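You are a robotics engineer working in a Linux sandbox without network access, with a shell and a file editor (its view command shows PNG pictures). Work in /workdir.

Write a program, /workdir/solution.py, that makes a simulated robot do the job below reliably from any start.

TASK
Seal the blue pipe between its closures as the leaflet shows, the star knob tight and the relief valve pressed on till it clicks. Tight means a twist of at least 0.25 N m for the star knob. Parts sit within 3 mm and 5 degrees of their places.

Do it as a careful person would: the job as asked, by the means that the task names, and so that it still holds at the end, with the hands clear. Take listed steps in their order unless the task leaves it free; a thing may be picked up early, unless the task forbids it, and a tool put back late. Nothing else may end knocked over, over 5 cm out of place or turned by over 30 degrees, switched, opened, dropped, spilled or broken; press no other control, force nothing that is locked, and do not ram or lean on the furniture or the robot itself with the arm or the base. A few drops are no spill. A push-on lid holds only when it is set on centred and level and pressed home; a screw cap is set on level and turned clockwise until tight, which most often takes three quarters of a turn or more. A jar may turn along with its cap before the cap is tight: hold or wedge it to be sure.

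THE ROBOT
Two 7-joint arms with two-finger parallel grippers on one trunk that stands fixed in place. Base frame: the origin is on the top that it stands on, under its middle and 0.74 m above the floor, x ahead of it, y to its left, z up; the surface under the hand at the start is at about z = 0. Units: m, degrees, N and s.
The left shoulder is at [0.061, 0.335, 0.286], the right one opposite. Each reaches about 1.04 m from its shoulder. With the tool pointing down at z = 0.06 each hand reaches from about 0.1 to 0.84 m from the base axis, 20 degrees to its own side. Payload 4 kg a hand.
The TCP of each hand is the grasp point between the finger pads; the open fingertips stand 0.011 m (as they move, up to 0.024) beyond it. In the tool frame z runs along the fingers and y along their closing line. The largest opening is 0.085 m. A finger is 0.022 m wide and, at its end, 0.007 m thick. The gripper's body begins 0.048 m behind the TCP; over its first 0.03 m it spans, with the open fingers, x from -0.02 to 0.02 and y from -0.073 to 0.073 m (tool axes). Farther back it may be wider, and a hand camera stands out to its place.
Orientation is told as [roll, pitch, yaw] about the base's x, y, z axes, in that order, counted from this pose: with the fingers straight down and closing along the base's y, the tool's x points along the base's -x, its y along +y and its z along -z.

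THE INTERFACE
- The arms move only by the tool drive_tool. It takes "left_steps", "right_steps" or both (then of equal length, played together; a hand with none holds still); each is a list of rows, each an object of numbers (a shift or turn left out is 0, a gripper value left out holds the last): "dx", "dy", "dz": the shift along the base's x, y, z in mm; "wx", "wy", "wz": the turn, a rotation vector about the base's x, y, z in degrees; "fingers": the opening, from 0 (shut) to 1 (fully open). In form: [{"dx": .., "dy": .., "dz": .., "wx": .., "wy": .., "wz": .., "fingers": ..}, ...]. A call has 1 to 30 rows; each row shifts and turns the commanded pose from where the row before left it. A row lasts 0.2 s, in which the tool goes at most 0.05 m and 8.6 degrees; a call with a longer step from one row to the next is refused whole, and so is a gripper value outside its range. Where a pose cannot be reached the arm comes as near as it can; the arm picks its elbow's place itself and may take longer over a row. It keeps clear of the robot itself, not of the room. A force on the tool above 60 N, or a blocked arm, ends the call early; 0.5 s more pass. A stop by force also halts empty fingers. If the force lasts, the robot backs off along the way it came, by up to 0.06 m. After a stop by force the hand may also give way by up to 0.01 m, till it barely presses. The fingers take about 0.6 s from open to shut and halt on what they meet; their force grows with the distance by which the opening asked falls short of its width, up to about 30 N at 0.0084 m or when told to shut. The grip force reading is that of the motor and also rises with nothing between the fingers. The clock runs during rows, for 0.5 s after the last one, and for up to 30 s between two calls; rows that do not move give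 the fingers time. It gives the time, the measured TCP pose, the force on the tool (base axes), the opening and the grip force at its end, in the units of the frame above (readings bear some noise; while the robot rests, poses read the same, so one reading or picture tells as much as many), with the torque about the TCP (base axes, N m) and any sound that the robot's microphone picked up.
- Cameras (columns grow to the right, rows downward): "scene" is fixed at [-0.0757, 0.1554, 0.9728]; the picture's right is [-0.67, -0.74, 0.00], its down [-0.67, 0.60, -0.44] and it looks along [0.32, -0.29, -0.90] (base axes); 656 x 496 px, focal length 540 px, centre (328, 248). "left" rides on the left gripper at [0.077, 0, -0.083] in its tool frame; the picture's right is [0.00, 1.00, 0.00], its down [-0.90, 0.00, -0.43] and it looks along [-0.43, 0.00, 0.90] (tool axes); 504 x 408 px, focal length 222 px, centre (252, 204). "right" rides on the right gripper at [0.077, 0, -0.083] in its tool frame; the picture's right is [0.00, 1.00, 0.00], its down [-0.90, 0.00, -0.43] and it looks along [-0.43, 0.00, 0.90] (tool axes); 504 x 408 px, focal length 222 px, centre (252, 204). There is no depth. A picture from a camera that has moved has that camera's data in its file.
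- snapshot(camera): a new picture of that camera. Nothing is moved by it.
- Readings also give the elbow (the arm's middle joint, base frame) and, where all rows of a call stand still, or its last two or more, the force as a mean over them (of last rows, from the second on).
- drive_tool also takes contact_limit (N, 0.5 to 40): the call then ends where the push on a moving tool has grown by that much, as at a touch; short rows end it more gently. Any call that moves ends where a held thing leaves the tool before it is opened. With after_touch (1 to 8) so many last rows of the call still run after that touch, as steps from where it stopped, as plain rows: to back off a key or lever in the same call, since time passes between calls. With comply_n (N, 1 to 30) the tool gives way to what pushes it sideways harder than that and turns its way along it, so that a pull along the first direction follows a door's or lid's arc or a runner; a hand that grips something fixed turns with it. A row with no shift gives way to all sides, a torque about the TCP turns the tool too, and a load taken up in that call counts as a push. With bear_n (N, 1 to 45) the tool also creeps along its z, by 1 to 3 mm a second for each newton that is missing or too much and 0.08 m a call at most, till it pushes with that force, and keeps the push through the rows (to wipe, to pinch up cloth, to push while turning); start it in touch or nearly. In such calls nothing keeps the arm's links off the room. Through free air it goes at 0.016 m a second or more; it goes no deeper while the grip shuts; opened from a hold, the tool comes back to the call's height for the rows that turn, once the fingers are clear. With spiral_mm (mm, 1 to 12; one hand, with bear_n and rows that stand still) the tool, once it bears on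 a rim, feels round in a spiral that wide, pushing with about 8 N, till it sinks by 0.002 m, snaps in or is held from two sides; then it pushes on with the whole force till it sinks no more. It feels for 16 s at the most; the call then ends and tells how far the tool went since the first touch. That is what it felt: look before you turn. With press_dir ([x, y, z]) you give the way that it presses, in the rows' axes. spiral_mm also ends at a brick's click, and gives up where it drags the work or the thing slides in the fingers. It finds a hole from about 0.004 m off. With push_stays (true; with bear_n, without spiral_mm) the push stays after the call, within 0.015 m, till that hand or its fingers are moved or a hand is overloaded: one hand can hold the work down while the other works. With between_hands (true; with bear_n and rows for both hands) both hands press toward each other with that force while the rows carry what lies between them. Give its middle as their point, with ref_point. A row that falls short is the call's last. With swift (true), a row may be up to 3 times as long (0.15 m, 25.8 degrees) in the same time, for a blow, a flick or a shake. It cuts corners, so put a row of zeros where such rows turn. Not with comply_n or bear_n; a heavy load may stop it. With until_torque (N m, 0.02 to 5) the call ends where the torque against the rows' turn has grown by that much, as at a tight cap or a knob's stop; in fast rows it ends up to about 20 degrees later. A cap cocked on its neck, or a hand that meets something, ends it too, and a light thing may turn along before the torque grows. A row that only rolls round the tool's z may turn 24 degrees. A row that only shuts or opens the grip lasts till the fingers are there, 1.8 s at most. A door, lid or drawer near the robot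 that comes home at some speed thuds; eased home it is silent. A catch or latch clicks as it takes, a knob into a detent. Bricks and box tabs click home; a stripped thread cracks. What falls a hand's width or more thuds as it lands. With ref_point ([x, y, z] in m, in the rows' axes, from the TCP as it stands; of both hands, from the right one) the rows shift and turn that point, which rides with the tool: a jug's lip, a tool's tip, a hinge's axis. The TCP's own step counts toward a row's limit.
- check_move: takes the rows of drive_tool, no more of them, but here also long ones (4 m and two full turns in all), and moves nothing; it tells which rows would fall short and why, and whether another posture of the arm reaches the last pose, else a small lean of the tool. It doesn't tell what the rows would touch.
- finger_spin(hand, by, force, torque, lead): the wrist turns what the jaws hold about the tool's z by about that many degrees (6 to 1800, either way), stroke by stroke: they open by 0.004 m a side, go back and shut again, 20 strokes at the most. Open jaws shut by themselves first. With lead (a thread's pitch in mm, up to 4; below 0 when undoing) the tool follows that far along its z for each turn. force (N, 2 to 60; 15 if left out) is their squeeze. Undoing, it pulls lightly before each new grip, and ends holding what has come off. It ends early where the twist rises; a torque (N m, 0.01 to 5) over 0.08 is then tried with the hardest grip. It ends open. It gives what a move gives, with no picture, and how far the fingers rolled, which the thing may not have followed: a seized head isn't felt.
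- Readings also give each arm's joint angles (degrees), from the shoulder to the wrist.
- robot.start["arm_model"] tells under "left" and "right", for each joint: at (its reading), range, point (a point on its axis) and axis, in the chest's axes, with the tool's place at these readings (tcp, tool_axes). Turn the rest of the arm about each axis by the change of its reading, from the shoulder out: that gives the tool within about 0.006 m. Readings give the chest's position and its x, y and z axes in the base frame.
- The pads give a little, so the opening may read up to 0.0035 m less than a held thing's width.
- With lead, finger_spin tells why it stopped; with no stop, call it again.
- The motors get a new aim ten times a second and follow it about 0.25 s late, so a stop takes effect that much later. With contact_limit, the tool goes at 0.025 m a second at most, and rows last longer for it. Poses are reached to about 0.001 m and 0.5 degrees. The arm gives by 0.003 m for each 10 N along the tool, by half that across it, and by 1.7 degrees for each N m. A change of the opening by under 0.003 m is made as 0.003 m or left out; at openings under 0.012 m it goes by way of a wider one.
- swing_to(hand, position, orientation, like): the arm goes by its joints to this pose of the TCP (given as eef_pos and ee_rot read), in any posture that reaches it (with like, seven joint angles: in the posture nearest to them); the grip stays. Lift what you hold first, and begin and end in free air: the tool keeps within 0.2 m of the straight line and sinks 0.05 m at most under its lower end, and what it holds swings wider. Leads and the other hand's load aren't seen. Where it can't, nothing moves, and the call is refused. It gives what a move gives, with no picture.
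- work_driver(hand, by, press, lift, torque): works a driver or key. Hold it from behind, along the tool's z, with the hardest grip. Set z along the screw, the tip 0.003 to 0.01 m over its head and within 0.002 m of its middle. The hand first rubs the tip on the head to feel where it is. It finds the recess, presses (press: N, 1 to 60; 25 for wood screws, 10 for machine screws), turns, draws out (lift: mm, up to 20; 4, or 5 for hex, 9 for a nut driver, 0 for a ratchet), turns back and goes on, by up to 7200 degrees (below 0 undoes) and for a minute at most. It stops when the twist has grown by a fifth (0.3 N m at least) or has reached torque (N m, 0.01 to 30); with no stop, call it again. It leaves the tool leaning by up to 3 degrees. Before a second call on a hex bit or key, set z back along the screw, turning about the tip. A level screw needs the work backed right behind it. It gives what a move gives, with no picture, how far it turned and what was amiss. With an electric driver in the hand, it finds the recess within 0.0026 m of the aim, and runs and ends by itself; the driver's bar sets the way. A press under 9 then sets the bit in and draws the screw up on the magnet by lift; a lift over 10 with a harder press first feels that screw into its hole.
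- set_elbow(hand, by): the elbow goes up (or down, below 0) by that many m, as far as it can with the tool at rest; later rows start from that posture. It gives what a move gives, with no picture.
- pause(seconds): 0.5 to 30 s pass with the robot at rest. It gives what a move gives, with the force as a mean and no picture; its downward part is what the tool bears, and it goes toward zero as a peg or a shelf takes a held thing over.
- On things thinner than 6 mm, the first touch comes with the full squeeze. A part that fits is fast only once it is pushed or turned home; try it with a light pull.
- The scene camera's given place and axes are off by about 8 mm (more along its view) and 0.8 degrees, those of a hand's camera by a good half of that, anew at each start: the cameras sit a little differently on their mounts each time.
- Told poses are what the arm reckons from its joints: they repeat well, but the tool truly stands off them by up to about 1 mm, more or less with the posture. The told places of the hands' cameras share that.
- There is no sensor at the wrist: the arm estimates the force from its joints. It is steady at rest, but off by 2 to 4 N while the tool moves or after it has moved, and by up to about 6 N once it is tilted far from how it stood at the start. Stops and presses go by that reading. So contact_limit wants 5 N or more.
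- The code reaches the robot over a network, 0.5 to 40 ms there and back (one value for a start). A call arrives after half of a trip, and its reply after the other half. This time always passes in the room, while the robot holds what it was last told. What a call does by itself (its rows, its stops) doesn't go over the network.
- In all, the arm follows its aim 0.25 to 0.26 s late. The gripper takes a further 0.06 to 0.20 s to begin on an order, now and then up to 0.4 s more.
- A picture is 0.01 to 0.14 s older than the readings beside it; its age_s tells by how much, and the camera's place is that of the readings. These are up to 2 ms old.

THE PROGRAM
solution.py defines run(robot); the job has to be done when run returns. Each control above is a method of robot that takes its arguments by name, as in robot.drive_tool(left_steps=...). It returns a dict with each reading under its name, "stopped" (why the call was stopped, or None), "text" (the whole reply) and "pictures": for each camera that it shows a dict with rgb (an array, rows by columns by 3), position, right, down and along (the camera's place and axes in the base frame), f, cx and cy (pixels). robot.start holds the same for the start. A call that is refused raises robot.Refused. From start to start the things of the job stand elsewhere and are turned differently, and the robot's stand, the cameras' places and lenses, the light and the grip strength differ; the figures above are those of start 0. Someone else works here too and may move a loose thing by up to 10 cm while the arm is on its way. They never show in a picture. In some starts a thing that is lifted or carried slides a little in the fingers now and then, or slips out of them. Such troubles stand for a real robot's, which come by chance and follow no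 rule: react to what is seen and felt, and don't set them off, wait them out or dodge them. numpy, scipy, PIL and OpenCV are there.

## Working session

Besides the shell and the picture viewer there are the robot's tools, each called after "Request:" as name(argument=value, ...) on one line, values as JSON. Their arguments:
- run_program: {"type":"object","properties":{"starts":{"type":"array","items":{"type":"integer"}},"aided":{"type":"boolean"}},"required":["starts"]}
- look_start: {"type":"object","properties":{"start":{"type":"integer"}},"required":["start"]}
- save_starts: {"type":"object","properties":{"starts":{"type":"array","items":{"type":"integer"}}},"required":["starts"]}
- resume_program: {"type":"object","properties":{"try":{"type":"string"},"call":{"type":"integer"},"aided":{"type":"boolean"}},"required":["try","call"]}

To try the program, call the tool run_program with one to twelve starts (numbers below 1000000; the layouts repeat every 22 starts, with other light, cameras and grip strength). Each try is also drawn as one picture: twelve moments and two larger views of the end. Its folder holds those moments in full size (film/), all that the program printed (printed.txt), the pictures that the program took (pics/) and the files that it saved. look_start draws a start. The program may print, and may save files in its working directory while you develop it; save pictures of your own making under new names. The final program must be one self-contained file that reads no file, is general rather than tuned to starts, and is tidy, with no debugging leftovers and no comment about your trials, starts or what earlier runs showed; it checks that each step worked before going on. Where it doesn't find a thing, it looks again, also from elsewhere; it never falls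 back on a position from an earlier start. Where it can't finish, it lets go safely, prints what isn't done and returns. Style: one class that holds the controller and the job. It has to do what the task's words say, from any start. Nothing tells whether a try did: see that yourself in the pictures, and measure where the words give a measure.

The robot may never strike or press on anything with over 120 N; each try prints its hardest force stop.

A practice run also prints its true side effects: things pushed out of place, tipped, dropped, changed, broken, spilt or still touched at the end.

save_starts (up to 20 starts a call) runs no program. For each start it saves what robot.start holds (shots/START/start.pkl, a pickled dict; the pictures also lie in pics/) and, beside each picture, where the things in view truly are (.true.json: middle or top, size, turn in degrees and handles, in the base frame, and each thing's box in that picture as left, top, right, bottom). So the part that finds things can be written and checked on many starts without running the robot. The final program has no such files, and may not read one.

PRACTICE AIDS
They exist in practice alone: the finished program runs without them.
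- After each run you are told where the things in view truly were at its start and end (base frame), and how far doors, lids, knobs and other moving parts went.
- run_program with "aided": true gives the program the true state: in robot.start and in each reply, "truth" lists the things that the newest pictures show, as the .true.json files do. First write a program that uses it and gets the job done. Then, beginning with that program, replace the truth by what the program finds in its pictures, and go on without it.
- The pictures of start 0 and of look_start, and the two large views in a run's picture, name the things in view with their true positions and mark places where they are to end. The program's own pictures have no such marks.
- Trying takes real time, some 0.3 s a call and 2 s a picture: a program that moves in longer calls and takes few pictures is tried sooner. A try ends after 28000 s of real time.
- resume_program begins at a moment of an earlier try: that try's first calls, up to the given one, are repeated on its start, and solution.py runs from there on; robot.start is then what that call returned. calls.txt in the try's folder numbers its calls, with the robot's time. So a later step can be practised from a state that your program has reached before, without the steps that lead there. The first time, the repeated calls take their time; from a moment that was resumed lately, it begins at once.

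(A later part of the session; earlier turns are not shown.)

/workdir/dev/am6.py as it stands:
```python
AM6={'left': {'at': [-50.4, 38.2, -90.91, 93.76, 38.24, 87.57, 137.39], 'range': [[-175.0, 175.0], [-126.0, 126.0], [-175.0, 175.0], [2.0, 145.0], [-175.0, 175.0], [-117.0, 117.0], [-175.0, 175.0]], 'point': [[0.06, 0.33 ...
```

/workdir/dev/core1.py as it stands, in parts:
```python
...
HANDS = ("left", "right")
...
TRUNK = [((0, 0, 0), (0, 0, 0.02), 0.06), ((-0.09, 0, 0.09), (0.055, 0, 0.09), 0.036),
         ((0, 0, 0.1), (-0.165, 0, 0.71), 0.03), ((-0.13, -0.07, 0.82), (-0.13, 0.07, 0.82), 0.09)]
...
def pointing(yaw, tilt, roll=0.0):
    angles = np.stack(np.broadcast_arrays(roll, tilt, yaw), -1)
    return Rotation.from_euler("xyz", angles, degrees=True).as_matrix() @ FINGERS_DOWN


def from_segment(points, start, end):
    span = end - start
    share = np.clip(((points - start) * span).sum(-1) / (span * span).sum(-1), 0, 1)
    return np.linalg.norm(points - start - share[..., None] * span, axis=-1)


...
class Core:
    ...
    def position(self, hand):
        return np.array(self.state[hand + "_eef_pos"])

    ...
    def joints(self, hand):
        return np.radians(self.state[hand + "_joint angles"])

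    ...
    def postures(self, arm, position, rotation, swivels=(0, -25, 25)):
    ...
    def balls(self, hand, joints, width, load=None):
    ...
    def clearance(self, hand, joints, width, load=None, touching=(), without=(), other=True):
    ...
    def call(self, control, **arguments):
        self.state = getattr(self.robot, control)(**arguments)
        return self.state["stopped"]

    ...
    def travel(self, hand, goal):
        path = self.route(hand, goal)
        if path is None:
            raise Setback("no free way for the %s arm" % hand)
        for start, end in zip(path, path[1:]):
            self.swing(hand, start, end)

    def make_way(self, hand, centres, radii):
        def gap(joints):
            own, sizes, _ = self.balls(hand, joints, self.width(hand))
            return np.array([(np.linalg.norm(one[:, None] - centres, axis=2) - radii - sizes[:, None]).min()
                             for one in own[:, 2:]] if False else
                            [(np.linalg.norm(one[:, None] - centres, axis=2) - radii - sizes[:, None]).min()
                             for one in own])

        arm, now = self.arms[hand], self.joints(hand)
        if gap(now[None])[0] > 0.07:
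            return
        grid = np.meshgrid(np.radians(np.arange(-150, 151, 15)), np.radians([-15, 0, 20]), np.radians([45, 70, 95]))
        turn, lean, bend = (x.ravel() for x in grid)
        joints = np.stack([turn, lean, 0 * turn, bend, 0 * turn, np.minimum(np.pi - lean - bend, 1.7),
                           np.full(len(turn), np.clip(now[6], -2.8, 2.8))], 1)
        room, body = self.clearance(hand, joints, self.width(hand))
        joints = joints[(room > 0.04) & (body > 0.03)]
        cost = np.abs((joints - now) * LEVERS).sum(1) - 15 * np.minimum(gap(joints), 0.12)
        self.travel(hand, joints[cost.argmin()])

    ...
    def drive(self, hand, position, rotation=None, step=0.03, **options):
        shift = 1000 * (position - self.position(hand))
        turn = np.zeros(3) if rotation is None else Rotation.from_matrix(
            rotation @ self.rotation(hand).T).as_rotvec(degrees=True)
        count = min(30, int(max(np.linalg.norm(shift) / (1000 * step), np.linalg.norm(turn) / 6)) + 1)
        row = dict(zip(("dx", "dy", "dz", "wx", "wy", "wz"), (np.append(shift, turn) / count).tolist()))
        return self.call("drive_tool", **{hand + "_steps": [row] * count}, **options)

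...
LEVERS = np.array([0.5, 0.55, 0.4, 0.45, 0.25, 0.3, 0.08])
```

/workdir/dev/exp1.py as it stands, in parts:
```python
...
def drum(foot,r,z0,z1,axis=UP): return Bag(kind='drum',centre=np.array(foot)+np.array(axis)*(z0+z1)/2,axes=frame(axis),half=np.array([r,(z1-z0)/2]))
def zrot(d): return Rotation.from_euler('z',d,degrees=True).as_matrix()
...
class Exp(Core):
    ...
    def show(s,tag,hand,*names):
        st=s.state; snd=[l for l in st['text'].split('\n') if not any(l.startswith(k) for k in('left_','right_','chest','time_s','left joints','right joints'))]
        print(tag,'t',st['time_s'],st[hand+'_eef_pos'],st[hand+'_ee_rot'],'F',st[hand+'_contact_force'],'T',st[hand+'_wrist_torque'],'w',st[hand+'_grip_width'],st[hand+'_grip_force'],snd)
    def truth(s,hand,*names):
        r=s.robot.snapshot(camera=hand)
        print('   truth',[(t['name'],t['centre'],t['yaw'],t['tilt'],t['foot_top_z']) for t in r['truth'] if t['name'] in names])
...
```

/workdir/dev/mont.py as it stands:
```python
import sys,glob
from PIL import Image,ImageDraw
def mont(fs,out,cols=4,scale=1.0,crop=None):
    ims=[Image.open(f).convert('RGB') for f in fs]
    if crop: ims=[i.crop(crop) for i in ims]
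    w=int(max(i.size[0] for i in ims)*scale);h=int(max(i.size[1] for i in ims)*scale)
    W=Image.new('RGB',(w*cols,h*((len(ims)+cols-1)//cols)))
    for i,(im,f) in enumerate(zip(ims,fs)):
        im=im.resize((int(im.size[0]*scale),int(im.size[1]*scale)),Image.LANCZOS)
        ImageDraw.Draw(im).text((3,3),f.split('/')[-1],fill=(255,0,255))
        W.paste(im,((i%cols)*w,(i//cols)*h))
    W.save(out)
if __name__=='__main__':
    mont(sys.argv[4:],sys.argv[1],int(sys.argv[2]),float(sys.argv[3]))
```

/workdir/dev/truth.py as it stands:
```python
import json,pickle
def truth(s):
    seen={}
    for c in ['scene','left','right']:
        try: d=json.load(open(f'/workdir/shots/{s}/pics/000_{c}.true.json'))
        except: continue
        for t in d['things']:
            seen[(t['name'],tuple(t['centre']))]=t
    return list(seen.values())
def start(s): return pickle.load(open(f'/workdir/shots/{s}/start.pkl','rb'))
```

```bash
cd /workdir && cat > dev/job2.py <<'E'
def run(robot):
    np.set_printoptions(precision=4,suppress=True,linewidth=200)
    robot.start['arm_model']=AM6
    s=Exp(robot); h='left'
    for by,tq in[(720,.2),(30,.3),(30,.4),(30,.5),(30,.6),(20,.8),(20,1.2)]:
        s.call('finger_spin',hand=h,by=by,lead=1.25,torque=tq); s.show('spin %s'%tq,h); s.truth(h,'star knob','bottom closure')
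E
cat dev/core1.py dev/exp1.py dev/am6.py dev/job2.py > solution.py
```

```text
(no output)
```

Request:
resume_program(try="008_start6", call=155, aided=true)

```text
start 6: the program ran to its end; ended at 457 s after 14 calls; force stops 0; side effects: none; picture: runs/010_start6/film.png
truly, at the start (base frame, m): bottom closure middle [0.193, 0.079, 0.094], turned -68.0 degrees; pipe seal middle [0.04, 0.133, 0.008], turned 25.0 degrees; filler core middle [0.246, 0.294, 0.065], turned -119.0 degrees; test pipe middle [0.233, 0.401, 0.06], turned 28.0 degrees; pipe seal middle [0.145, -0.093, 0.008], turned -112.0 degrees; top closure middle [0.13, -0.168, 0.01], turned -104.0 degrees; star knob middle [0.242, -0.108, 0.012], turned -99.0 degrees; relief valve middle [0.335, -0.104, 0.011], turned 68.0 degrees; leaflet middle [0.471, 0.124, 0.133], turned -89.0 degrees; reagent bottle middle [0.59, -0.34, 0.078], turned -105.0 degrees; core peg middle [0.246, 0.294, 0.016], turned -119.0 degrees
truly, at the end (base frame, m): bottom closure middle [0.195, 0.084, 0.094], turned -65.0 degrees; test pipe middle [0.186, 0.103, 0.088], turned 31.0 degrees; top closure middle [0.185, 0.104, 0.162], turned -88.0 degrees; star knob middle [0.186, 0.103, 0.183], turned -149.0 degrees; relief valve middle [0.335, -0.104, 0.011], turned 68.0 degrees; core peg middle [0.246, 0.294, 0.016], turned -119.0 degrees; leaflet middle [0.471, 0.124, 0.133], turned -89.0 degrees
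spin 0.2 t 392.0 [0.1852, 0.1036, 0.2043] [-0.3, -0.3, 138.5] F [0.8, -0.7, 1.8] T [0.16, 0.32, 0.0] w 0.0524 0.0 ['fingers rolled: 2.0', 'strokes: 2', 'stopped: the twist at the wrist rose to the torque asked for']
   truth [('bottom closure', [0.195, 0.084, 0.094], -64.0, 0, [0.0, 0.187]), ('star knob', [0.186, 0.103, 0.183], -114.0, 0, [0.172, 0.195])]
spin 0.3 t 404.0 [0.1853, 0.1037, 0.2043] [-0.2, -0.4, 129.1] F [0.8, 1.4, 0.9] T [-0.07, 0.14, 0.02] w 0.0524 0.0 ['fingers rolled: 2.0', 'strokes: 2', 'stopped: the twist at the wrist rose to the torque asked for']
   truth [('bottom closure', [0.195, 0.084, 0.094], -64.0, 0, [0.0, 0.187]), ('star knob', [0.186, 0.103, 0.183], -125.0, 0, [0.172, 0.195])]
spin 0.4 t 415.6 [0.1855, 0.1035, 0.2044] [-0.1, -0.4, 124.9] F [-0.2, -2.4, 0.3] T [0.6, 0.12, 0.06] w 0.0532 0.0 ['fingers rolled: 1.0', 'strokes: 2', 'stopped: the twist at the wrist rose to the torque asked for']
   truth [('bottom closure', [0.195, 0.084, 0.094], -64.0, 0, [0.0, 0.187]), ('star knob', [0.186, 0.103, 0.183], -128.0, 0, [0.172, 0.195])]
spin 0.5 t 427.4 [0.1856, 0.1034, 0.2044] [-0.1, -0.3, 120.7] F [-0.6, -1.2, 1.8] T [0.19, 0.12, 0.0] w 0.0532 0.1 ['fingers rolled: 1.0', 'strokes: 2', 'stopped: the twist at the wrist rose to the torque asked for']
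   truth [('bottom closure', [0.195, 0.084, 0.094], -64.0, 0, [0.0, 0.187]), ('star knob', [0.186, 0.103, 0.183], -132.0, 0, [0.172, 0.195])]
spin 0.6 t 439.4 [0.1857, 0.1032, 0.2044] [0.0, -0.3, 114.3] F [-0.2, -0.4, 1.3] T [0.26, 0.26, -0.06] w 0.0524 0.0 ['fingers rolled: 1.0', 'strokes: 2', 'stopped: the twist at the wrist rose to the torque asked for']
   truth [('bottom closure', [0.195, 0.084, 0.094], -64.0, 0, [0.0, 0.187]), ('star knob', [0.186, 0.103, 0.183], -138.0, 0, [0.172, 0.195])]
spin 0.8 t 451.4 [0.1858, 0.1027, 0.2045] [0.0, -0.2, 105.1] F [-2.0, 0.0, -0.1] T [0.12, -0.05, 0.08] w 0.0524 0.2 ['fingers rolled: 1.0', 'strokes: 2', 'stopped: the twist at the wrist rose to the torque asked for']
   truth [('bottom closure', [0.195, 0.084, 0.094], -64.0, 0, [0.0, 0.187]), ('star knob', [0.186, 0.103, 0.183], -147.0, 0, [0.172, 0.195])]
spin 1.2 t 457.2 [0.1859, 0.1032, 0.2041] [0.0, -0.1, 85.2] F [0.8, -0.4, 1.1] T [0.28, 0.04, 0.06] w 0.0528 0.1 ['fingers rolled: 20.0', 'strokes: 1']
   truth [('bottom closure', [0.195, 0.084, 0.094], -65.0, 0, [0.0, 0.187]), ('star knob', [0.186, 0.103, 0.183], -149.0, 0, [0.172, 0.195])]
```

```bash
cd /workdir && cat $(ls -d runs/* | tail -1)/printed.txt | cut -c1-360
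```

```text
spin 0.2 t 392.0 [0.1852, 0.1036, 0.2043] [-0.3, -0.3, 138.5] F [0.8, -0.7, 1.8] T [0.16, 0.32, 0.0] w 0.0524 0.0 ['fingers rolled: 2.0', 'strokes: 2', 'stopped: the twist at the wrist rose to the torque asked for']
   truth [('bottom closure', [0.195, 0.084, 0.094], -64.0, 0, [0.0, 0.187]), ('star knob', [0.186, 0.103, 0.183], -114.0, 0, [0.172, 0.195])]
spin 0.3 t 404.0 [0.1853, 0.1037, 0.2043] [-0.2, -0.4, 129.1] F [0.8, 1.4, 0.9] T [-0.07, 0.14, 0.02] w 0.0524 0.0 ['fingers rolled: 2.0', 'strokes: 2', 'stopped: the twist at the wrist rose to the torque asked for']
   truth [('bottom closure', [0.195, 0.084, 0.094], -64.0, 0, [0.0, 0.187]), ('star knob', [0.186, 0.103, 0.183], -125.0, 0, [0.172, 0.195])]
spin 0.4 t 415.6 [0.1855, 0.1035, 0.2044] [-0.1, -0.4, 124.9] F [-0.2, -2.4, 0.3] T [0.6, 0.12, 0.06] w 0.0532 0.0 ['fingers rolled: 1.0', 'strokes: 2', 'stopped: the twist at the wrist rose to the torque asked for']
   truth [('bottom closure', [0.195, 0.084, 0.094], -64.0, 0, [0.0, 0.187]), ('star knob', [0.186, 0.103, 0.183], -128.0, 0, [0.172, 0.195])]
spin 0.5 t 427.4 [0.1856, 0.1034, 0.2044] [-0.1, -0.3, 120.7] F [-0.6, -1.2, 1.8] T [0.19, 0.12, 0.0] w 0.0532 0.1 ['fingers rolled: 1.0', 'strokes: 2', 'stopped: the twist at the wrist rose to the torque asked for']
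   truth [('bottom closure', [0.195, 0.084, 0.094], -64.0, 0, [0.0, 0.187]), ('star knob', [0.186, 0.103, 0.183], -132.0, 0, [0.172, 0.195])]
spin 0.6 t 439.4 [0.1857, 0.1032, 0.2044] [0.0, -0.3, 114.3] F [-0.2, -0.4, 1.3] T [0.26, 0.26, -0.06] w 0.0524 0.0 ['fingers rolled: 1.0', 'strokes: 2', 'stopped: the twist at the wrist rose to the torque asked for']
   truth [('bottom closure', [0.195, 0.084, 0.094], -64.0, 0, [0.0, 0.187]), ('star knob', [0.186, 0.103, 0.183], -138.0, 0, [0.172, 0.195])]
spin 0.8 t 451.4 [0.1858, 0.1027, 0.2045] [0.0, -0.2, 105.1] F [-2.0, 0.0, -0.1] T [0.12, -0.05, 0.08] w 0.0524 0.2 ['fingers rolled: 1.0', 'strokes: 2', 'stopped: the twist at the wrist rose to the torque asked for']
   truth [('bottom closure', [0.195, 0.084, 0.094], -64.0, 0, [0.0, 0.187]), ('star knob', [0.186, 0.103, 0.183], -147.0, 0, [0.172, 0.195])]
spin 1.2 t 457.2 [0.1859, 0.1032, 0.2041] [0.0, -0.1, 85.2] F [0.8, -0.4, 1.1] T [0.28, 0.04, 0.06] w 0.0528 0.1 ['fingers rolled: 20.0', 'strokes: 1']
   truth [('bottom closure', [0.195, 0.084, 0.094], -65.0, 0, [0.0, 0.187]), ('star knob', [0.186, 0.103, 0.183], -149.0, 0, [0.172, 0.195])]
```

```bash
cd /workdir && python3 dev/mont.py pics/t.png 6 0.5 $(for i in $(seq 0 21); do echo shots/$i/pics/000_scene.png; done) && cd dev && python3 - <<'E'
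from truth import *
import numpy as np
names=set()
for s in list(range(39))+[41]:
    T=truth(s)
    if not T: continue
    names|={t['name'] for t in T}
    if s>21: continue
    P=[t for t in T if t['name'] in('pipe seal','filler core','test pipe','top closure','star knob','relief valve','bottom closure')]
    out=[]
    for t in T:
        if t in P or t['name'] in('core peg',): continue
        c=np.array(t['centre'][:2])
        if t['name']=='leaflet':
            a=np.radians(t['yaw']);R=np.array([[np.cos(a),np.sin(a)],[-np.sin(a),np.cos(a)]])
            d=min(np.linalg.norm(np.maximum(np.abs(R@(np.array(p['centre'][:2])-c))-[.21,.0965],0)) for p in P)
            far=max((R@(np.array(p['centre'][:2])-c))[1] for p in P)
            out.append(('leaf',t['centre'][:2],t['yaw'],round(d,3),round(far,3)))
        else: out.append((t['name'],t['centre'][:2],round(min(np.linalg.norm(c-p['centre'][:2]) for p in P),3)))
    print(s,len(P),[(t['centre'][:2],t['yaw']) for t in T if t['name']=='bottom closure'],out)
print(names)
E
```

```text
1 7 [([0.179, 0.08], 104.0)] [('leaf', [0.51, 0.09], -99.0, np.float64(0.052), np.float64(-0.148)), ('reagent bottle', [0.59, -0.34], np.float64(0.362))]
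2 8 [([0.209, 0.013], -110.0)] [('leaf', [0.416, -0.059], -97.0, np.float64(0.063), np.float64(-0.159)), ('reagent bottle', [0.54, -0.39], np.float64(0.37)), ('retain box', [0.54, -0.57], np.float64(0.495))]
3 8 [([0.27, -0.331], 102.0)] [('leaf', [0.431, -0.103], -35.0, np.float64(0.062), np.float64(-0.158))]
4 8 [([0.145, -0.063], -101.0)] [('leaf', [0.477, 0.038], -76.0, np.float64(0.092), np.float64(-0.189)), ('reagent bottle', [0.59, -0.54], np.float64(0.31)), ('retain box', [0.59, -0.72], np.float64(0.448))]
5 8 [([0.172, 0.024], -76.0)] [('leaf', [0.43, 0.18], -102.0, np.float64(0.106), np.float64(-0.065)), ('reagent bottle', [0.54, -0.39], np.float64(0.363))]
6 8 [([0.193, 0.079], -68.0)] [('leaf', [0.471, 0.124], -89.0, np.float64(0.046), np.float64(-0.14)), ('reagent bottle', [0.59, -0.34], np.float64(0.347))]
7 8 [([0.157, -0.199], -91.0)] [('reagent bottle', [0.54, -0.59], np.float64(0.394)), ('leaf', [0.464, -0.266], -102.0, np.float64(0.093), np.float64(-0.189)), ('retain box', [0.54, -0.77], np.float64(0.508))]
8 7 [([0.265, -0.132], -154.0)] [('leaf', [0.482, -0.092], -87.0, np.float64(0.122), np.float64(-0.219)), ('reagent bottle', [0.59, -0.54], np.float64(0.432)), ('retain box', [0.59, -0.72], np.float64(0.533))]
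9 8 [([0.201, -0.037], -73.0)] [('leaf', [0.491, 0.04], -96.0, np.float64(0.046), np.float64(-0.143)), ('reagent bottle', [0.59, -0.44], np.float64(0.395))]
10 8 [([0.274, -0.294], 7.0)] [('leaf', [0.587, -0.17], -39.0, np.float64(0.077), np.float64(-0.13))]
11 7 [([0.19, -0.122], -115.0)] [('leaf', [0.401, -0.188], -95.0, np.float64(0.114), np.float64(-0.199)), ('reagent bottle', [0.54, -0.59], np.float64(0.386)), ('retain box', [0.54, -0.77], np.float64(0.48))]
12 8 [([0.189, 0.069], 90.0)] [('leaf', [0.428, 0.105], -79.0, np.float64(0.062), np.float64(-0.158)), ('reagent bottle', [0.54, -0.39], np.float64(0.301))]
13 8 [([0.222, 0.289], -115.0)] [('leaf', [0.477, 0.379], -72.0, np.float64(0.068), np.float64(-0.163)), ('reagent bottle', [0.59, -0.14], np.float64(0.328))]
16 8 [([0.219, -0.053], 31.0)] []
17 8 [([0.181, 0.196], 144.0)] [('leaf', [0.461, 0.255], -99.0, np.float64(0.171), np.float64(-0.145))]
18 8 [([0.352, -0.375], -26.0)] [('leaf', [0.559, -0.1], -31.0, np.float64(0.172), np.float64(-0.212))]
20 8 [([0.149, -0.198], 19.0)] [('reagent bottle', [0.54, -0.59], np.float64(0.315)), ('leaf', [0.456, -0.067], -98.0, np.float64(0.091), np.float64(-0.15)), ('retain box', [0.54, -0.77], np.float64(0.416))]
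{'filler core', 'pipe seal', 'retain box', 'bottom closure', 'relief valve', 'leaflet', 'reagent bottle', 'top closure', 'star knob', 'test pipe', 'core peg'}
```

View /workdir/pics/t.png

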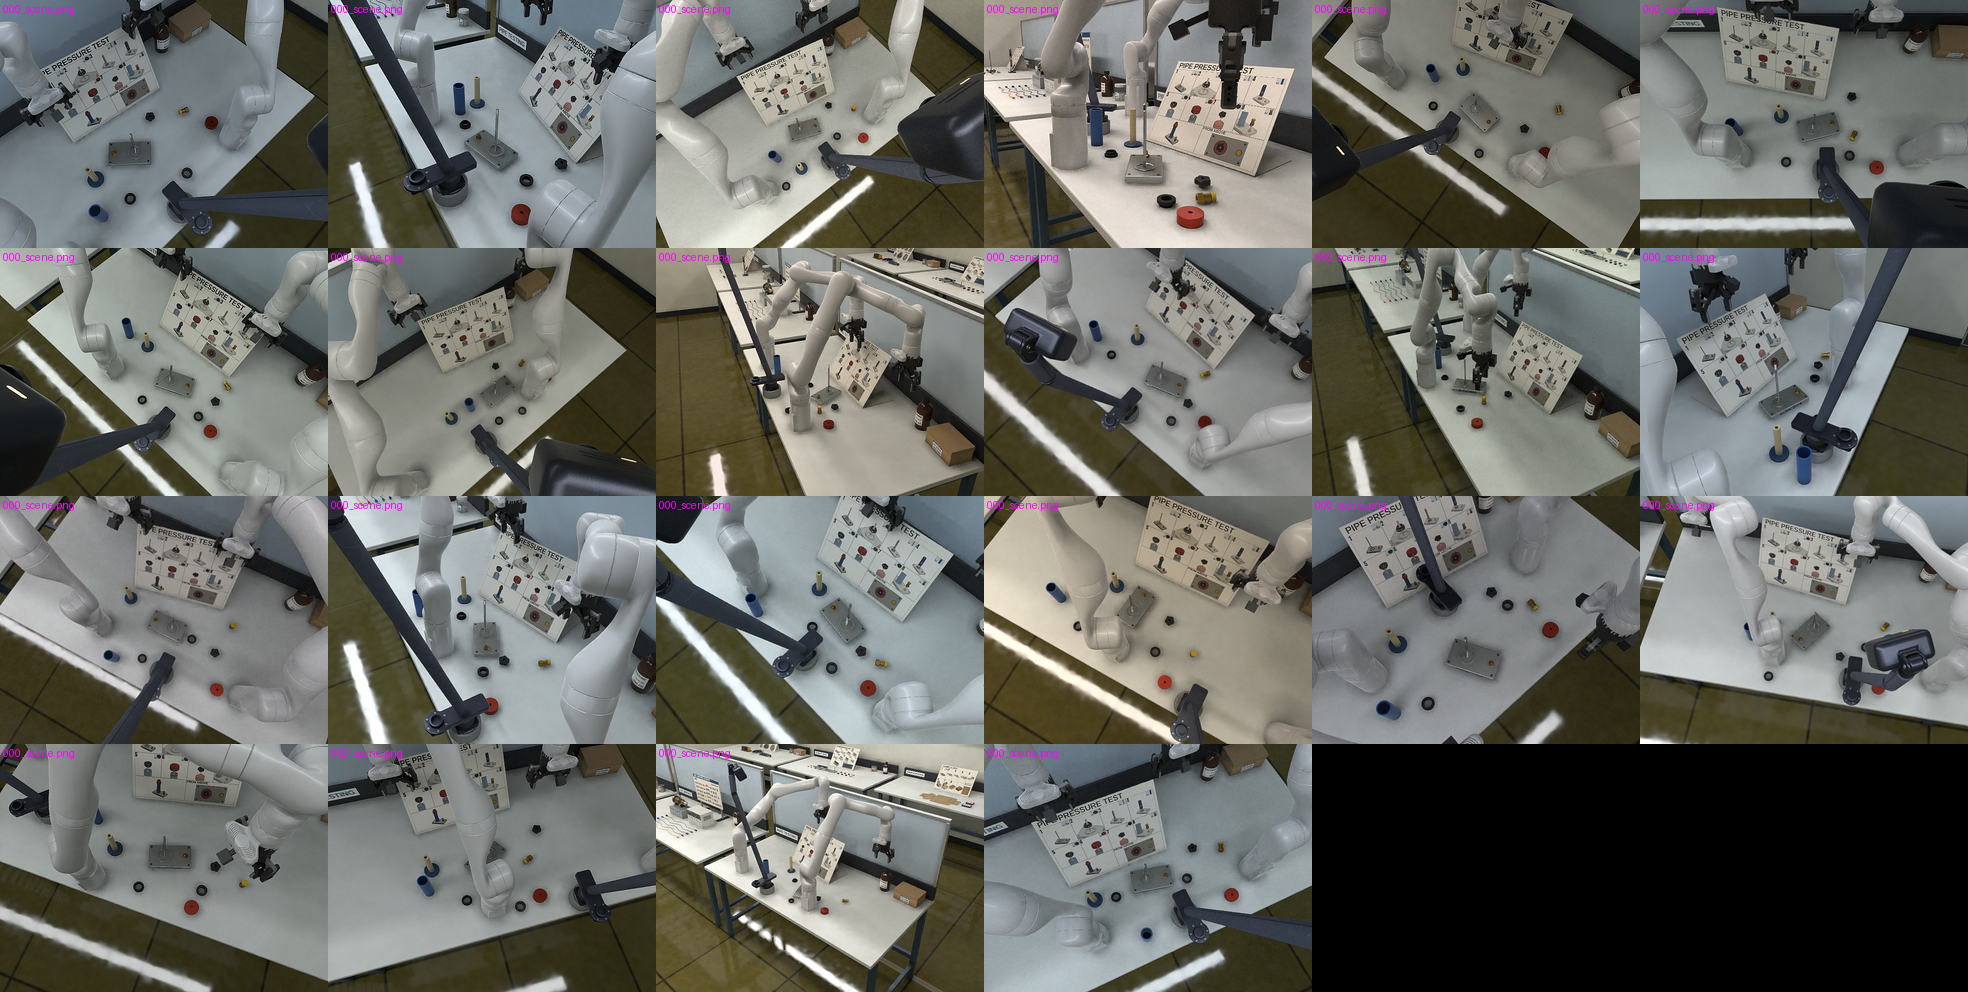

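```bash
cd /workdir && ls runs/00[456]_start6/pics/*.png | wc -l && python3 dev/mont.py pics/t.png 5 0.8 $(ls runs/00[56]_start6/pics/*.png | grep -v scene | grep -v 000_ | head -20)
```

```text
41
```

View /workdir/pics/t.png

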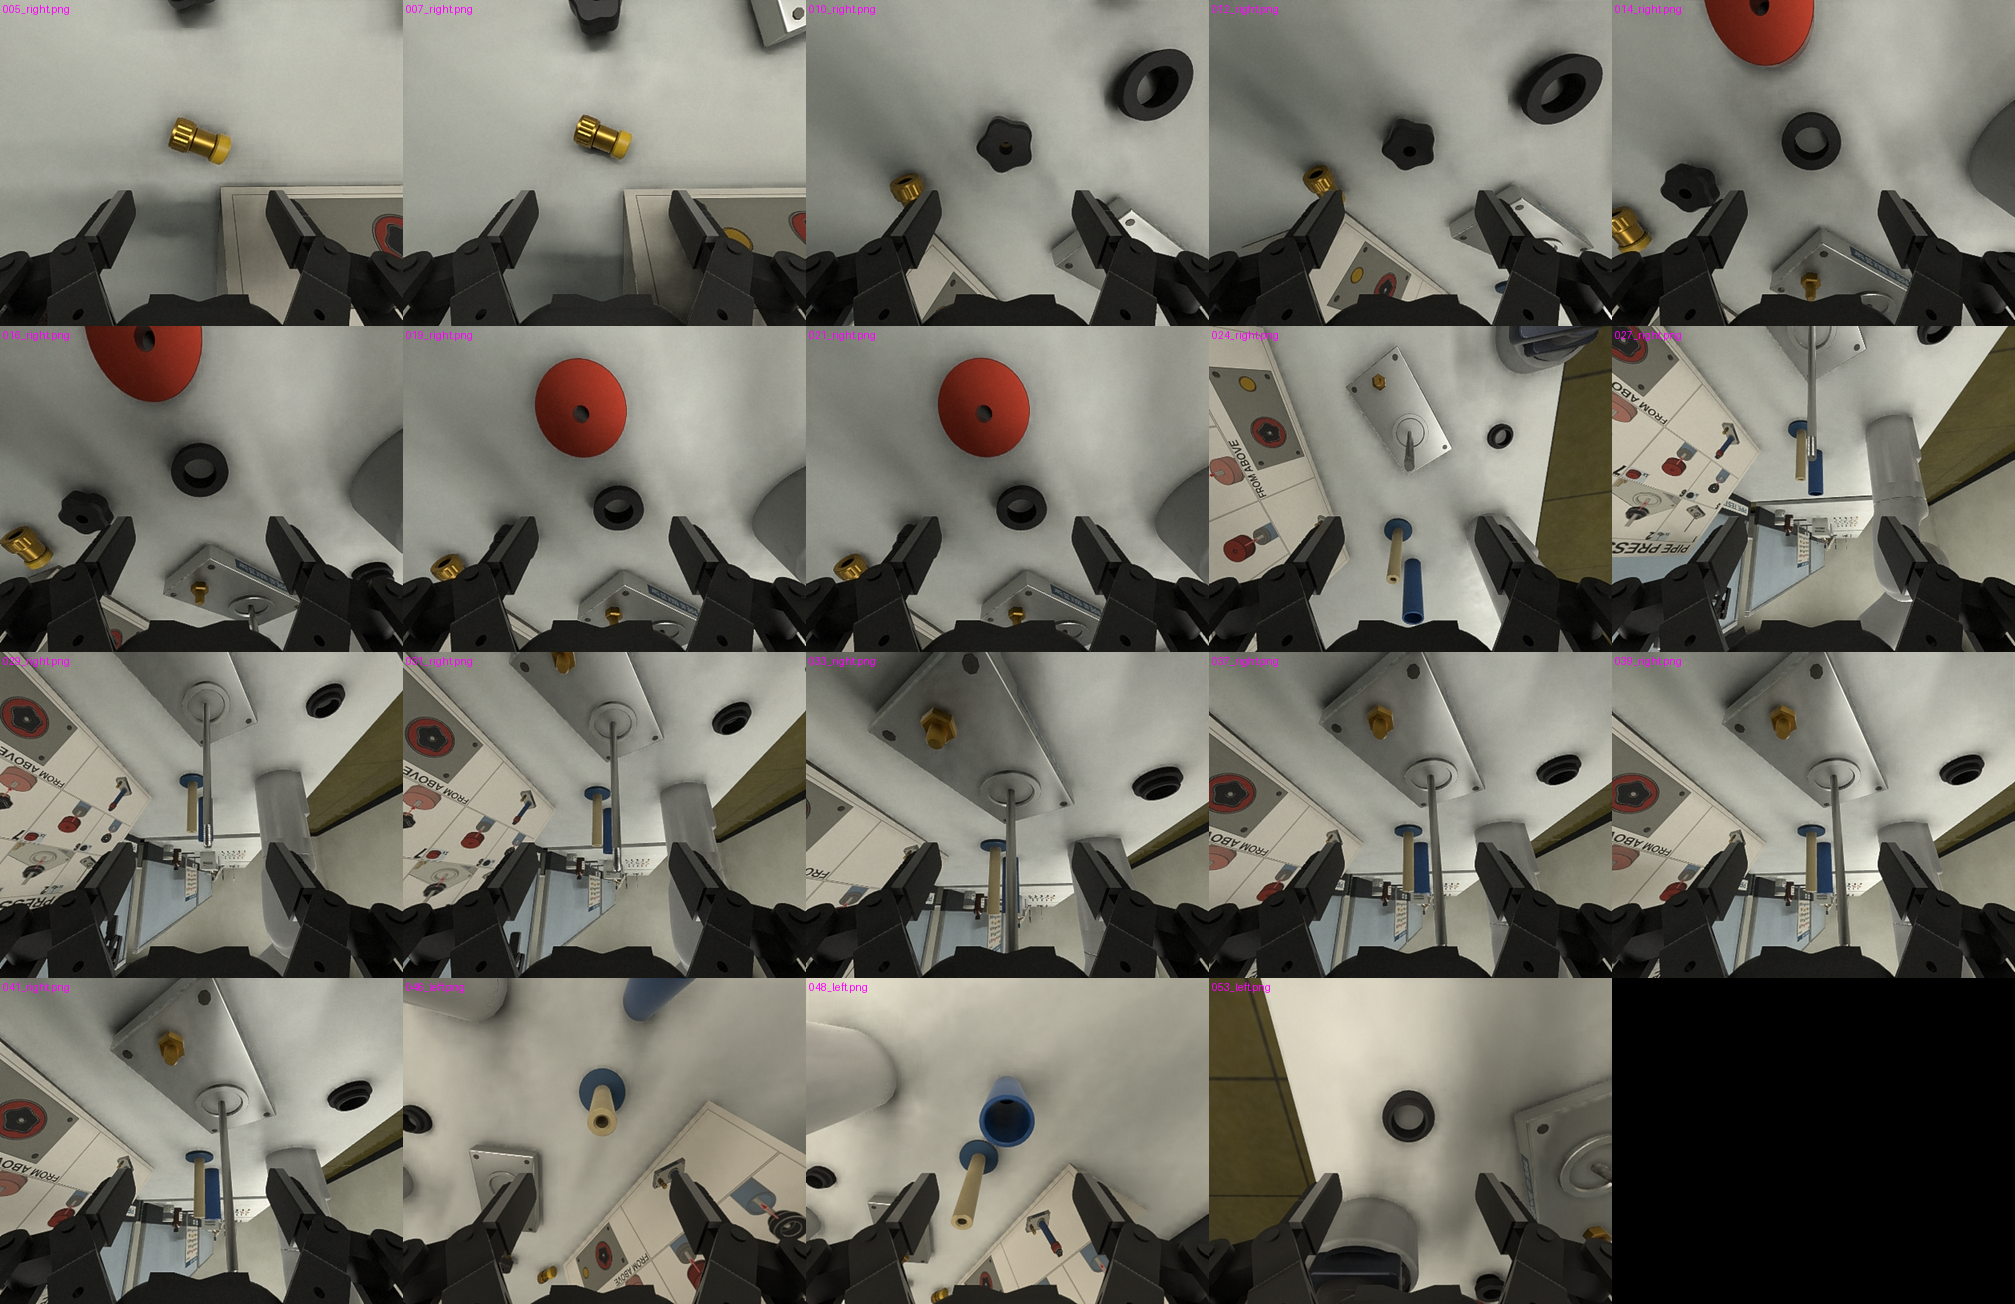

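```bash
cd /workdir && cat > dev/collect.py <<'E'
import json,pickle
CAMERA=np.array([0.0769,0,-0.0828]); SIGHT=np.array([-np.sin(.55),0,np.cos(.55)])
class Col(Exp):
    def look_at(s,target,distance,tilts=(0,15,30),jit=0):
        yaw,tilt=(x.ravel() for x in np.meshgrid(np.arange(0,360,20)+20*s.random.random(),tilts))
        R=pointing(yaw,tilt); P=target-R@(CAMERA+distance*SIGHT); best=None
        for hand in HANDS:
            q,i=s.postures(s.arms[hand],P,R)
            if not len(q): continue
            room,body=s.clearance(hand,q,.085,other=False); both=s.clearance(hand,q,.085)[1]
            cam=P[i]+R[i]@CAMERA
            c,r,_=s.balls(hand,q,.085)
            hid=(from_segment(c[:,:14],cam[:,None],np.array(target))-r[:14]).min(1)<.03
            cost=np.abs((q-s.joints(hand))*LEVERS).sum(1)+(both<.03)*1.0+hid*2+jit*s.random.random(len(q))
            for o in s.origins: cost+=1.5*np.exp(-((cam-o)**2).sum(1)/(0.3*distance)**2)
            cost[(room<.036)|(body<.026)]=99
            k=cost.argmin()
            if best is None or cost[k]<best[0]: best=cost[k],hand,q[k],cam[k]
        if best is None or best[0]>90: print('no view',target); return
        _,hand,q,cam=best
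        c,r,_=s.balls(hand,q[None],.085)
        try:
            s.make_way(HANDS[hand=='left'],np.vstack([c[0],np.linspace(cam,target,6)]),np.r_[r,np.zeros(6)])
            s.travel(hand,q)
        except (Setback,ValueError,s.robot.Refused) as e: print('fail',repr(e)); return
        s.origins.append(cam); s.snap(hand,target,distance)
    def snap(s,cam,target=None,distance=None):
        r=s.robot.snapshot(camera=cam); s.note(r)
        s.log.append(dict(cam=cam,target=target,distance=distance,state={k:v for k,v in s.state.items() if k not in('pictures','truth','text','arm_model')},pic=r['pictures'][cam]))
    def note(s,r):
        for t in r.get('truth') or []: s.seen[t['name'],tuple(t['centre'])]=t
def run(robot):
    s=Col(robot); s.origins=[]; s.log=[]; s.seen={}; s.note(robot.start)
    for cam in('scene','left','right'): s.log.append(dict(cam=cam,target=None,distance=None,state={k:v for k,v in s.state.items() if k not in('pictures','truth','text','arm_model')},pic=robot.start['pictures'][cam]))
    C=[s.balls(h,s.joints(h)[None],.085) for h in HANDS]
    c=np.vstack([x[0][0] for x in C]+[[t[1] for t in TRUNK]]); r=np.r_[C[0][1],C[1][1],[t[2] for t in TRUNK]]
    for a in np.radians(np.arange(0,360,30)):
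        n=np.array([np.cos(a),np.sin(a),0]); s.walls.append((n,(c@n+r).max()+.04))
    for h in HANDS: s.drive(h,np.maximum(s.position(h),[-9,-9,.34]))
    s.things['unknown']=[Bag(kind='box',centre=np.array([0,0,-.72]),axes=np.eye(3),half=np.array([3,3,1.]))]
    s.things['unknown'][0].centre[2]=-.73
    old=s.clearance
    def cl(hand,joints,width,load=None,touching=(),without=(),other=True):
        a,b=old(hand,joints,width,load,touching,('unknown',),other)
        if 'unknown' in s.things:
            c,r,_=s.balls(hand,joints,width); a=np.minimum(a,(c[:,8:,2]-r[8:]).min(1)-.27)
        return a,b
    s.clearance=cl
    for t in[(.2,.22,0),(.2,-.22,0),(.15,0,0),(.3,-.4,0)]: s.look_at(np.array(t),.55)
    s.snap('scene')
    T=list(s.seen.values()); print(len(T),[t['name'] for t in T])
    leaf=[t for t in T if t['name']=='leaflet']
    if leaf:
        del s.things['unknown']; L=leaf[0]; R=zrot(L['yaw']); p=np.array(L['centre'])*[1,1,0]
        s.things['leaf']=[Bag(kind='wedge',centre=p,axes=R,faces=np.array([[1,0,0,.21],[-1,0,0,.21],[0,1,0,.0965],[0,-.81,.59,.81*.0965],[0,0,1,.265]]))]
        s.walls=[(zrot(a)@R[:,1],(zrot(a)@R[:,1])@p+.1) for a in(-20,0,20)]
        parts=[t for t in T if t['name'] in('pipe seal','filler core','test pipe','top closure','star knob','relief valve','bottom closure')]
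        for k,t in enumerate(parts): s.things[k]=[drum(np.array(t['centre'])*[1,1,0],.04,0,t['foot_top_z'][1])]
        for t in parts+[t for t in parts if t['name']=='bottom closure']*2:
            p=np.array(t['centre']); base=t['name']=='bottom closure'
            if base: p[2]=.04
            s.look_at(p,.3 if base else .23,(-15,0,15,30),.7)
    for e in s.log: e['pic']={k:np.array(v) if k!='rgb' else None for k,v in e['pic'].items()}
    pickle.dump(dict(log=s.log,truth=list(s.seen.values()),start={k:v for k,v in robot.start.items() if k!='pictures'}),open('log.pkl','wb'))
E
python3 - <<'E'
import re
s=open('/workdir/dev/core1.py').read()
a=s.index("            return np.array([(np.linalg.norm(one[:, None] - centres, axis=2) - radii - sizes[:, None]).min()\n                             for one in own[:, 2:]]")
b=s.index("        arm, now = self.arms[hand], self.joints(hand)")
s=s[:a]+"            return np.array([(np.linalg.norm(one[:, None] - centres, axis=2) - radii - sizes[:, None]).min()\n                             for one in own])\n\n"+s[b:]
open('/workdir/dev/core1.py','w').write(s)
E
cat dev/core1.py dev/exp1.py dev/collect.py > solution.py
```

```text
(no output)
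```

Request:
run_program(starts=[1,3,16], aided=true)

```text
start 1: the program ran to its end; ended at 92 s after 42 calls; force stops 0; side effects: none; picture: runs/011_start1/film.png
truly, at the start (base frame, m): bottom closure middle [0.179, 0.08, 0.094], turned 104.0 degrees; pipe seal middle [0.166, 0.234, 0.008], turned -52.0 degrees; filler core middle [0.267, 0.328, 0.065], turned -75.0 degrees; test pipe middle [0.185, 0.314, 0.06], turned -52.0 degrees; pipe seal middle [0.204, -0.081, 0.008], turned -112.0 degrees; top closure middle [0.126, -0.164, 0.01], turned -18.0 degrees; star knob middle [0.332, -0.086, 0.012], turned -75.0 degrees; leaflet middle [0.51, 0.09, 0.133], turned -99.0 degrees; reagent bottle middle [0.59, -0.34, 0.078], turned -105.0 degrees; core peg middle [0.267, 0.328, 0.016], turned -75.0 degrees
truly, at the end (base frame, m): bottom closure middle [0.179, 0.08, 0.094], turned 104.0 degrees; pipe seal middle [0.166, 0.234, 0.008], turned -52.0 degrees; filler core middle [0.267, 0.328, 0.065], turned -75.0 degrees; test pipe middle [0.185, 0.314, 0.06], turned -52.0 degrees; pipe seal middle [0.204, -0.081, 0.008], turned -112.0 degrees; top closure middle [0.126, -0.164, 0.01], turned -18.0 degrees; star knob middle [0.332, -0.086, 0.012], turned -75.0 degrees; relief valve middle [0.246, -0.163, 0.011], turned 29.0 degrees; core peg middle [0.267, 0.328, 0.016], turned -75.0 degrees; leaflet middle [0.51, 0.09, 0.133], turned -99.0 degrees
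fail ValueError('attempt to get argmin of an empty sequence')
11 ['bottom closure', 'pipe seal', 'filler core', 'test pipe', 'pipe seal', 'top closure', 'star knob', 'leaflet', 'reagent bottle', 'core peg', 'relief valve']
fail Setback('no free way for the right arm')

start 3: the program ran to its end; ended at 72 s after 38 calls; force stops 0; side effects: none; picture: runs/011_start3/film.png
truly, at the start (base frame, m): bottom closure middle [0.27, -0.331, 0.094], turned 102.0 degrees; pipe seal middle [0.142, -0.236, 0.008], turned -107.0 degrees; filler core middle [0.175, -0.117, 0.065], turned -59.0 degrees; test pipe middle [0.059, -0.143, 0.06], turned -29.0 degrees; pipe seal middle [0.36, -0.502, 0.008], turned -64.0 degrees; top closure middle [0.417, -0.557, 0.01], turned -21.0 degrees; star knob middle [0.425, -0.392, 0.012], turned -25.0 degrees; relief valve middle [0.439, -0.47, 0.011], turned 23.0 degrees; leaflet middle [0.431, -0.103, 0.133], turned -35.0 degrees
truly, at the end (base frame, m): bottom closure middle [0.27, -0.331, 0.094], turned 102.0 degrees; pipe seal middle [0.142, -0.236, 0.008], turned -107.0 degrees; filler core middle [0.175, -0.117, 0.065], turned -59.0 degrees; test pipe middle [0.059, -0.143, 0.06], turned -29.0 degrees; pipe seal middle [0.36, -0.502, 0.008], turned -64.0 degrees; top closure middle [0.417, -0.557, 0.01], turned -21.0 degrees; star knob middle [0.425, -0.392, 0.012], turned -25.0 degrees; relief valve middle [0.439, -0.47, 0.011], turned 23.0 degrees; leaflet middle [0.431, -0.103, 0.133], turned -35.0 degrees; core peg middle [0.175, -0.117, 0.016], turned -59.0 degrees
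fail ValueError('attempt to get argmin of an empty sequence')
10 ['bottom closure', 'pipe seal', 'filler core', 'test pipe', 'pipe seal', 'top closure', 'star knob', 'relief valve', 'leaflet', 'core peg']
no view [ 0.142 -0.236  0.008]

start 16: the program ran to its end; ended at 66 s after 39 calls; force stops 0; side effects: none; picture: runs/011_start16/film.png
truly, at the start (base frame, m): bottom closure middle [0.219, -0.053, 0.094], turned 31.0 degrees; pipe seal middle [0.234, -0.247, 0.008], turned -4.0 degrees; filler core middle [0.019, -0.209, 0.065], turned 123.0 degrees; test pipe middle [0.19, -0.341, 0.06], turned -103.0 degrees; pipe seal middle [0.149, 0.159, 0.008], turned 65.0 degrees; top closure middle [0.308, 0.205, 0.01], turned 60.0 degrees; star knob middle [0.076, 0.149, 0.012], turned 107.0 degrees; relief valve middle [0.205, 0.227, 0.011], turned -4.0 degrees
truly, at the end (base frame, m): bottom closure middle [0.219, -0.053, 0.094], turned 31.0 degrees; pipe seal middle [0.234, -0.247, 0.008], turned -4.0 degrees; filler core middle [0.019, -0.209, 0.065], turned 123.0 degrees; test pipe middle [0.19, -0.341, 0.06], turned -103.0 degrees; pipe seal middle [0.149, 0.159, 0.008], turned 65.0 degrees; top closure middle [0.308, 0.205, 0.01], turned 60.0 degrees; star knob middle [0.076, 0.149, 0.012], turned 107.0 degrees; relief valve middle [0.205, 0.227, 0.011], turned -4.0 degrees; core peg middle [0.019, -0.209, 0.016], turned 123.0 degrees; leaflet middle [-0.182, 0.058, 0.133], turned 83.0 degrees
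9 ['bottom closure', 'pipe seal', 'filler core', 'test pipe', 'pipe seal', 'top closure', 'star knob', 'relief valve', 'leaflet']
```

```bash
cd /workdir; for d in $(ls -d runs/* | tail -3); do echo $d; ls $d; cat $d/printed.txt | cut -c1-300; done
```

```text
runs/011_start1
calls.txt
film
film.png
log.pkl
pics
printed.txt
solution.py
fail ValueError('attempt to get argmin of an empty sequence')
11 ['bottom closure', 'pipe seal', 'filler core', 'test pipe', 'pipe seal', 'top closure', 'star knob', 'leaflet', 'reagent bottle', 'core peg', 'relief valve']
fail Setback('no free way for the right arm')
runs/011_start16
calls.txt
film
film.png
log.pkl
pics
printed.txt
solution.py
9 ['bottom closure', 'pipe seal', 'filler core', 'test pipe', 'pipe seal', 'top closure', 'star knob', 'relief valve', 'leaflet']
runs/011_start3
calls.txt
film
film.png
log.pkl
pics
printed.txt
solution.py
fail ValueError('attempt to get argmin of an empty sequence')
10 ['bottom closure', 'pipe seal', 'filler core', 'test pipe', 'pipe seal', 'top closure', 'star knob', 'relief valve', 'leaflet', 'core peg']
no view [ 0.142 -0.236  0.008]
```

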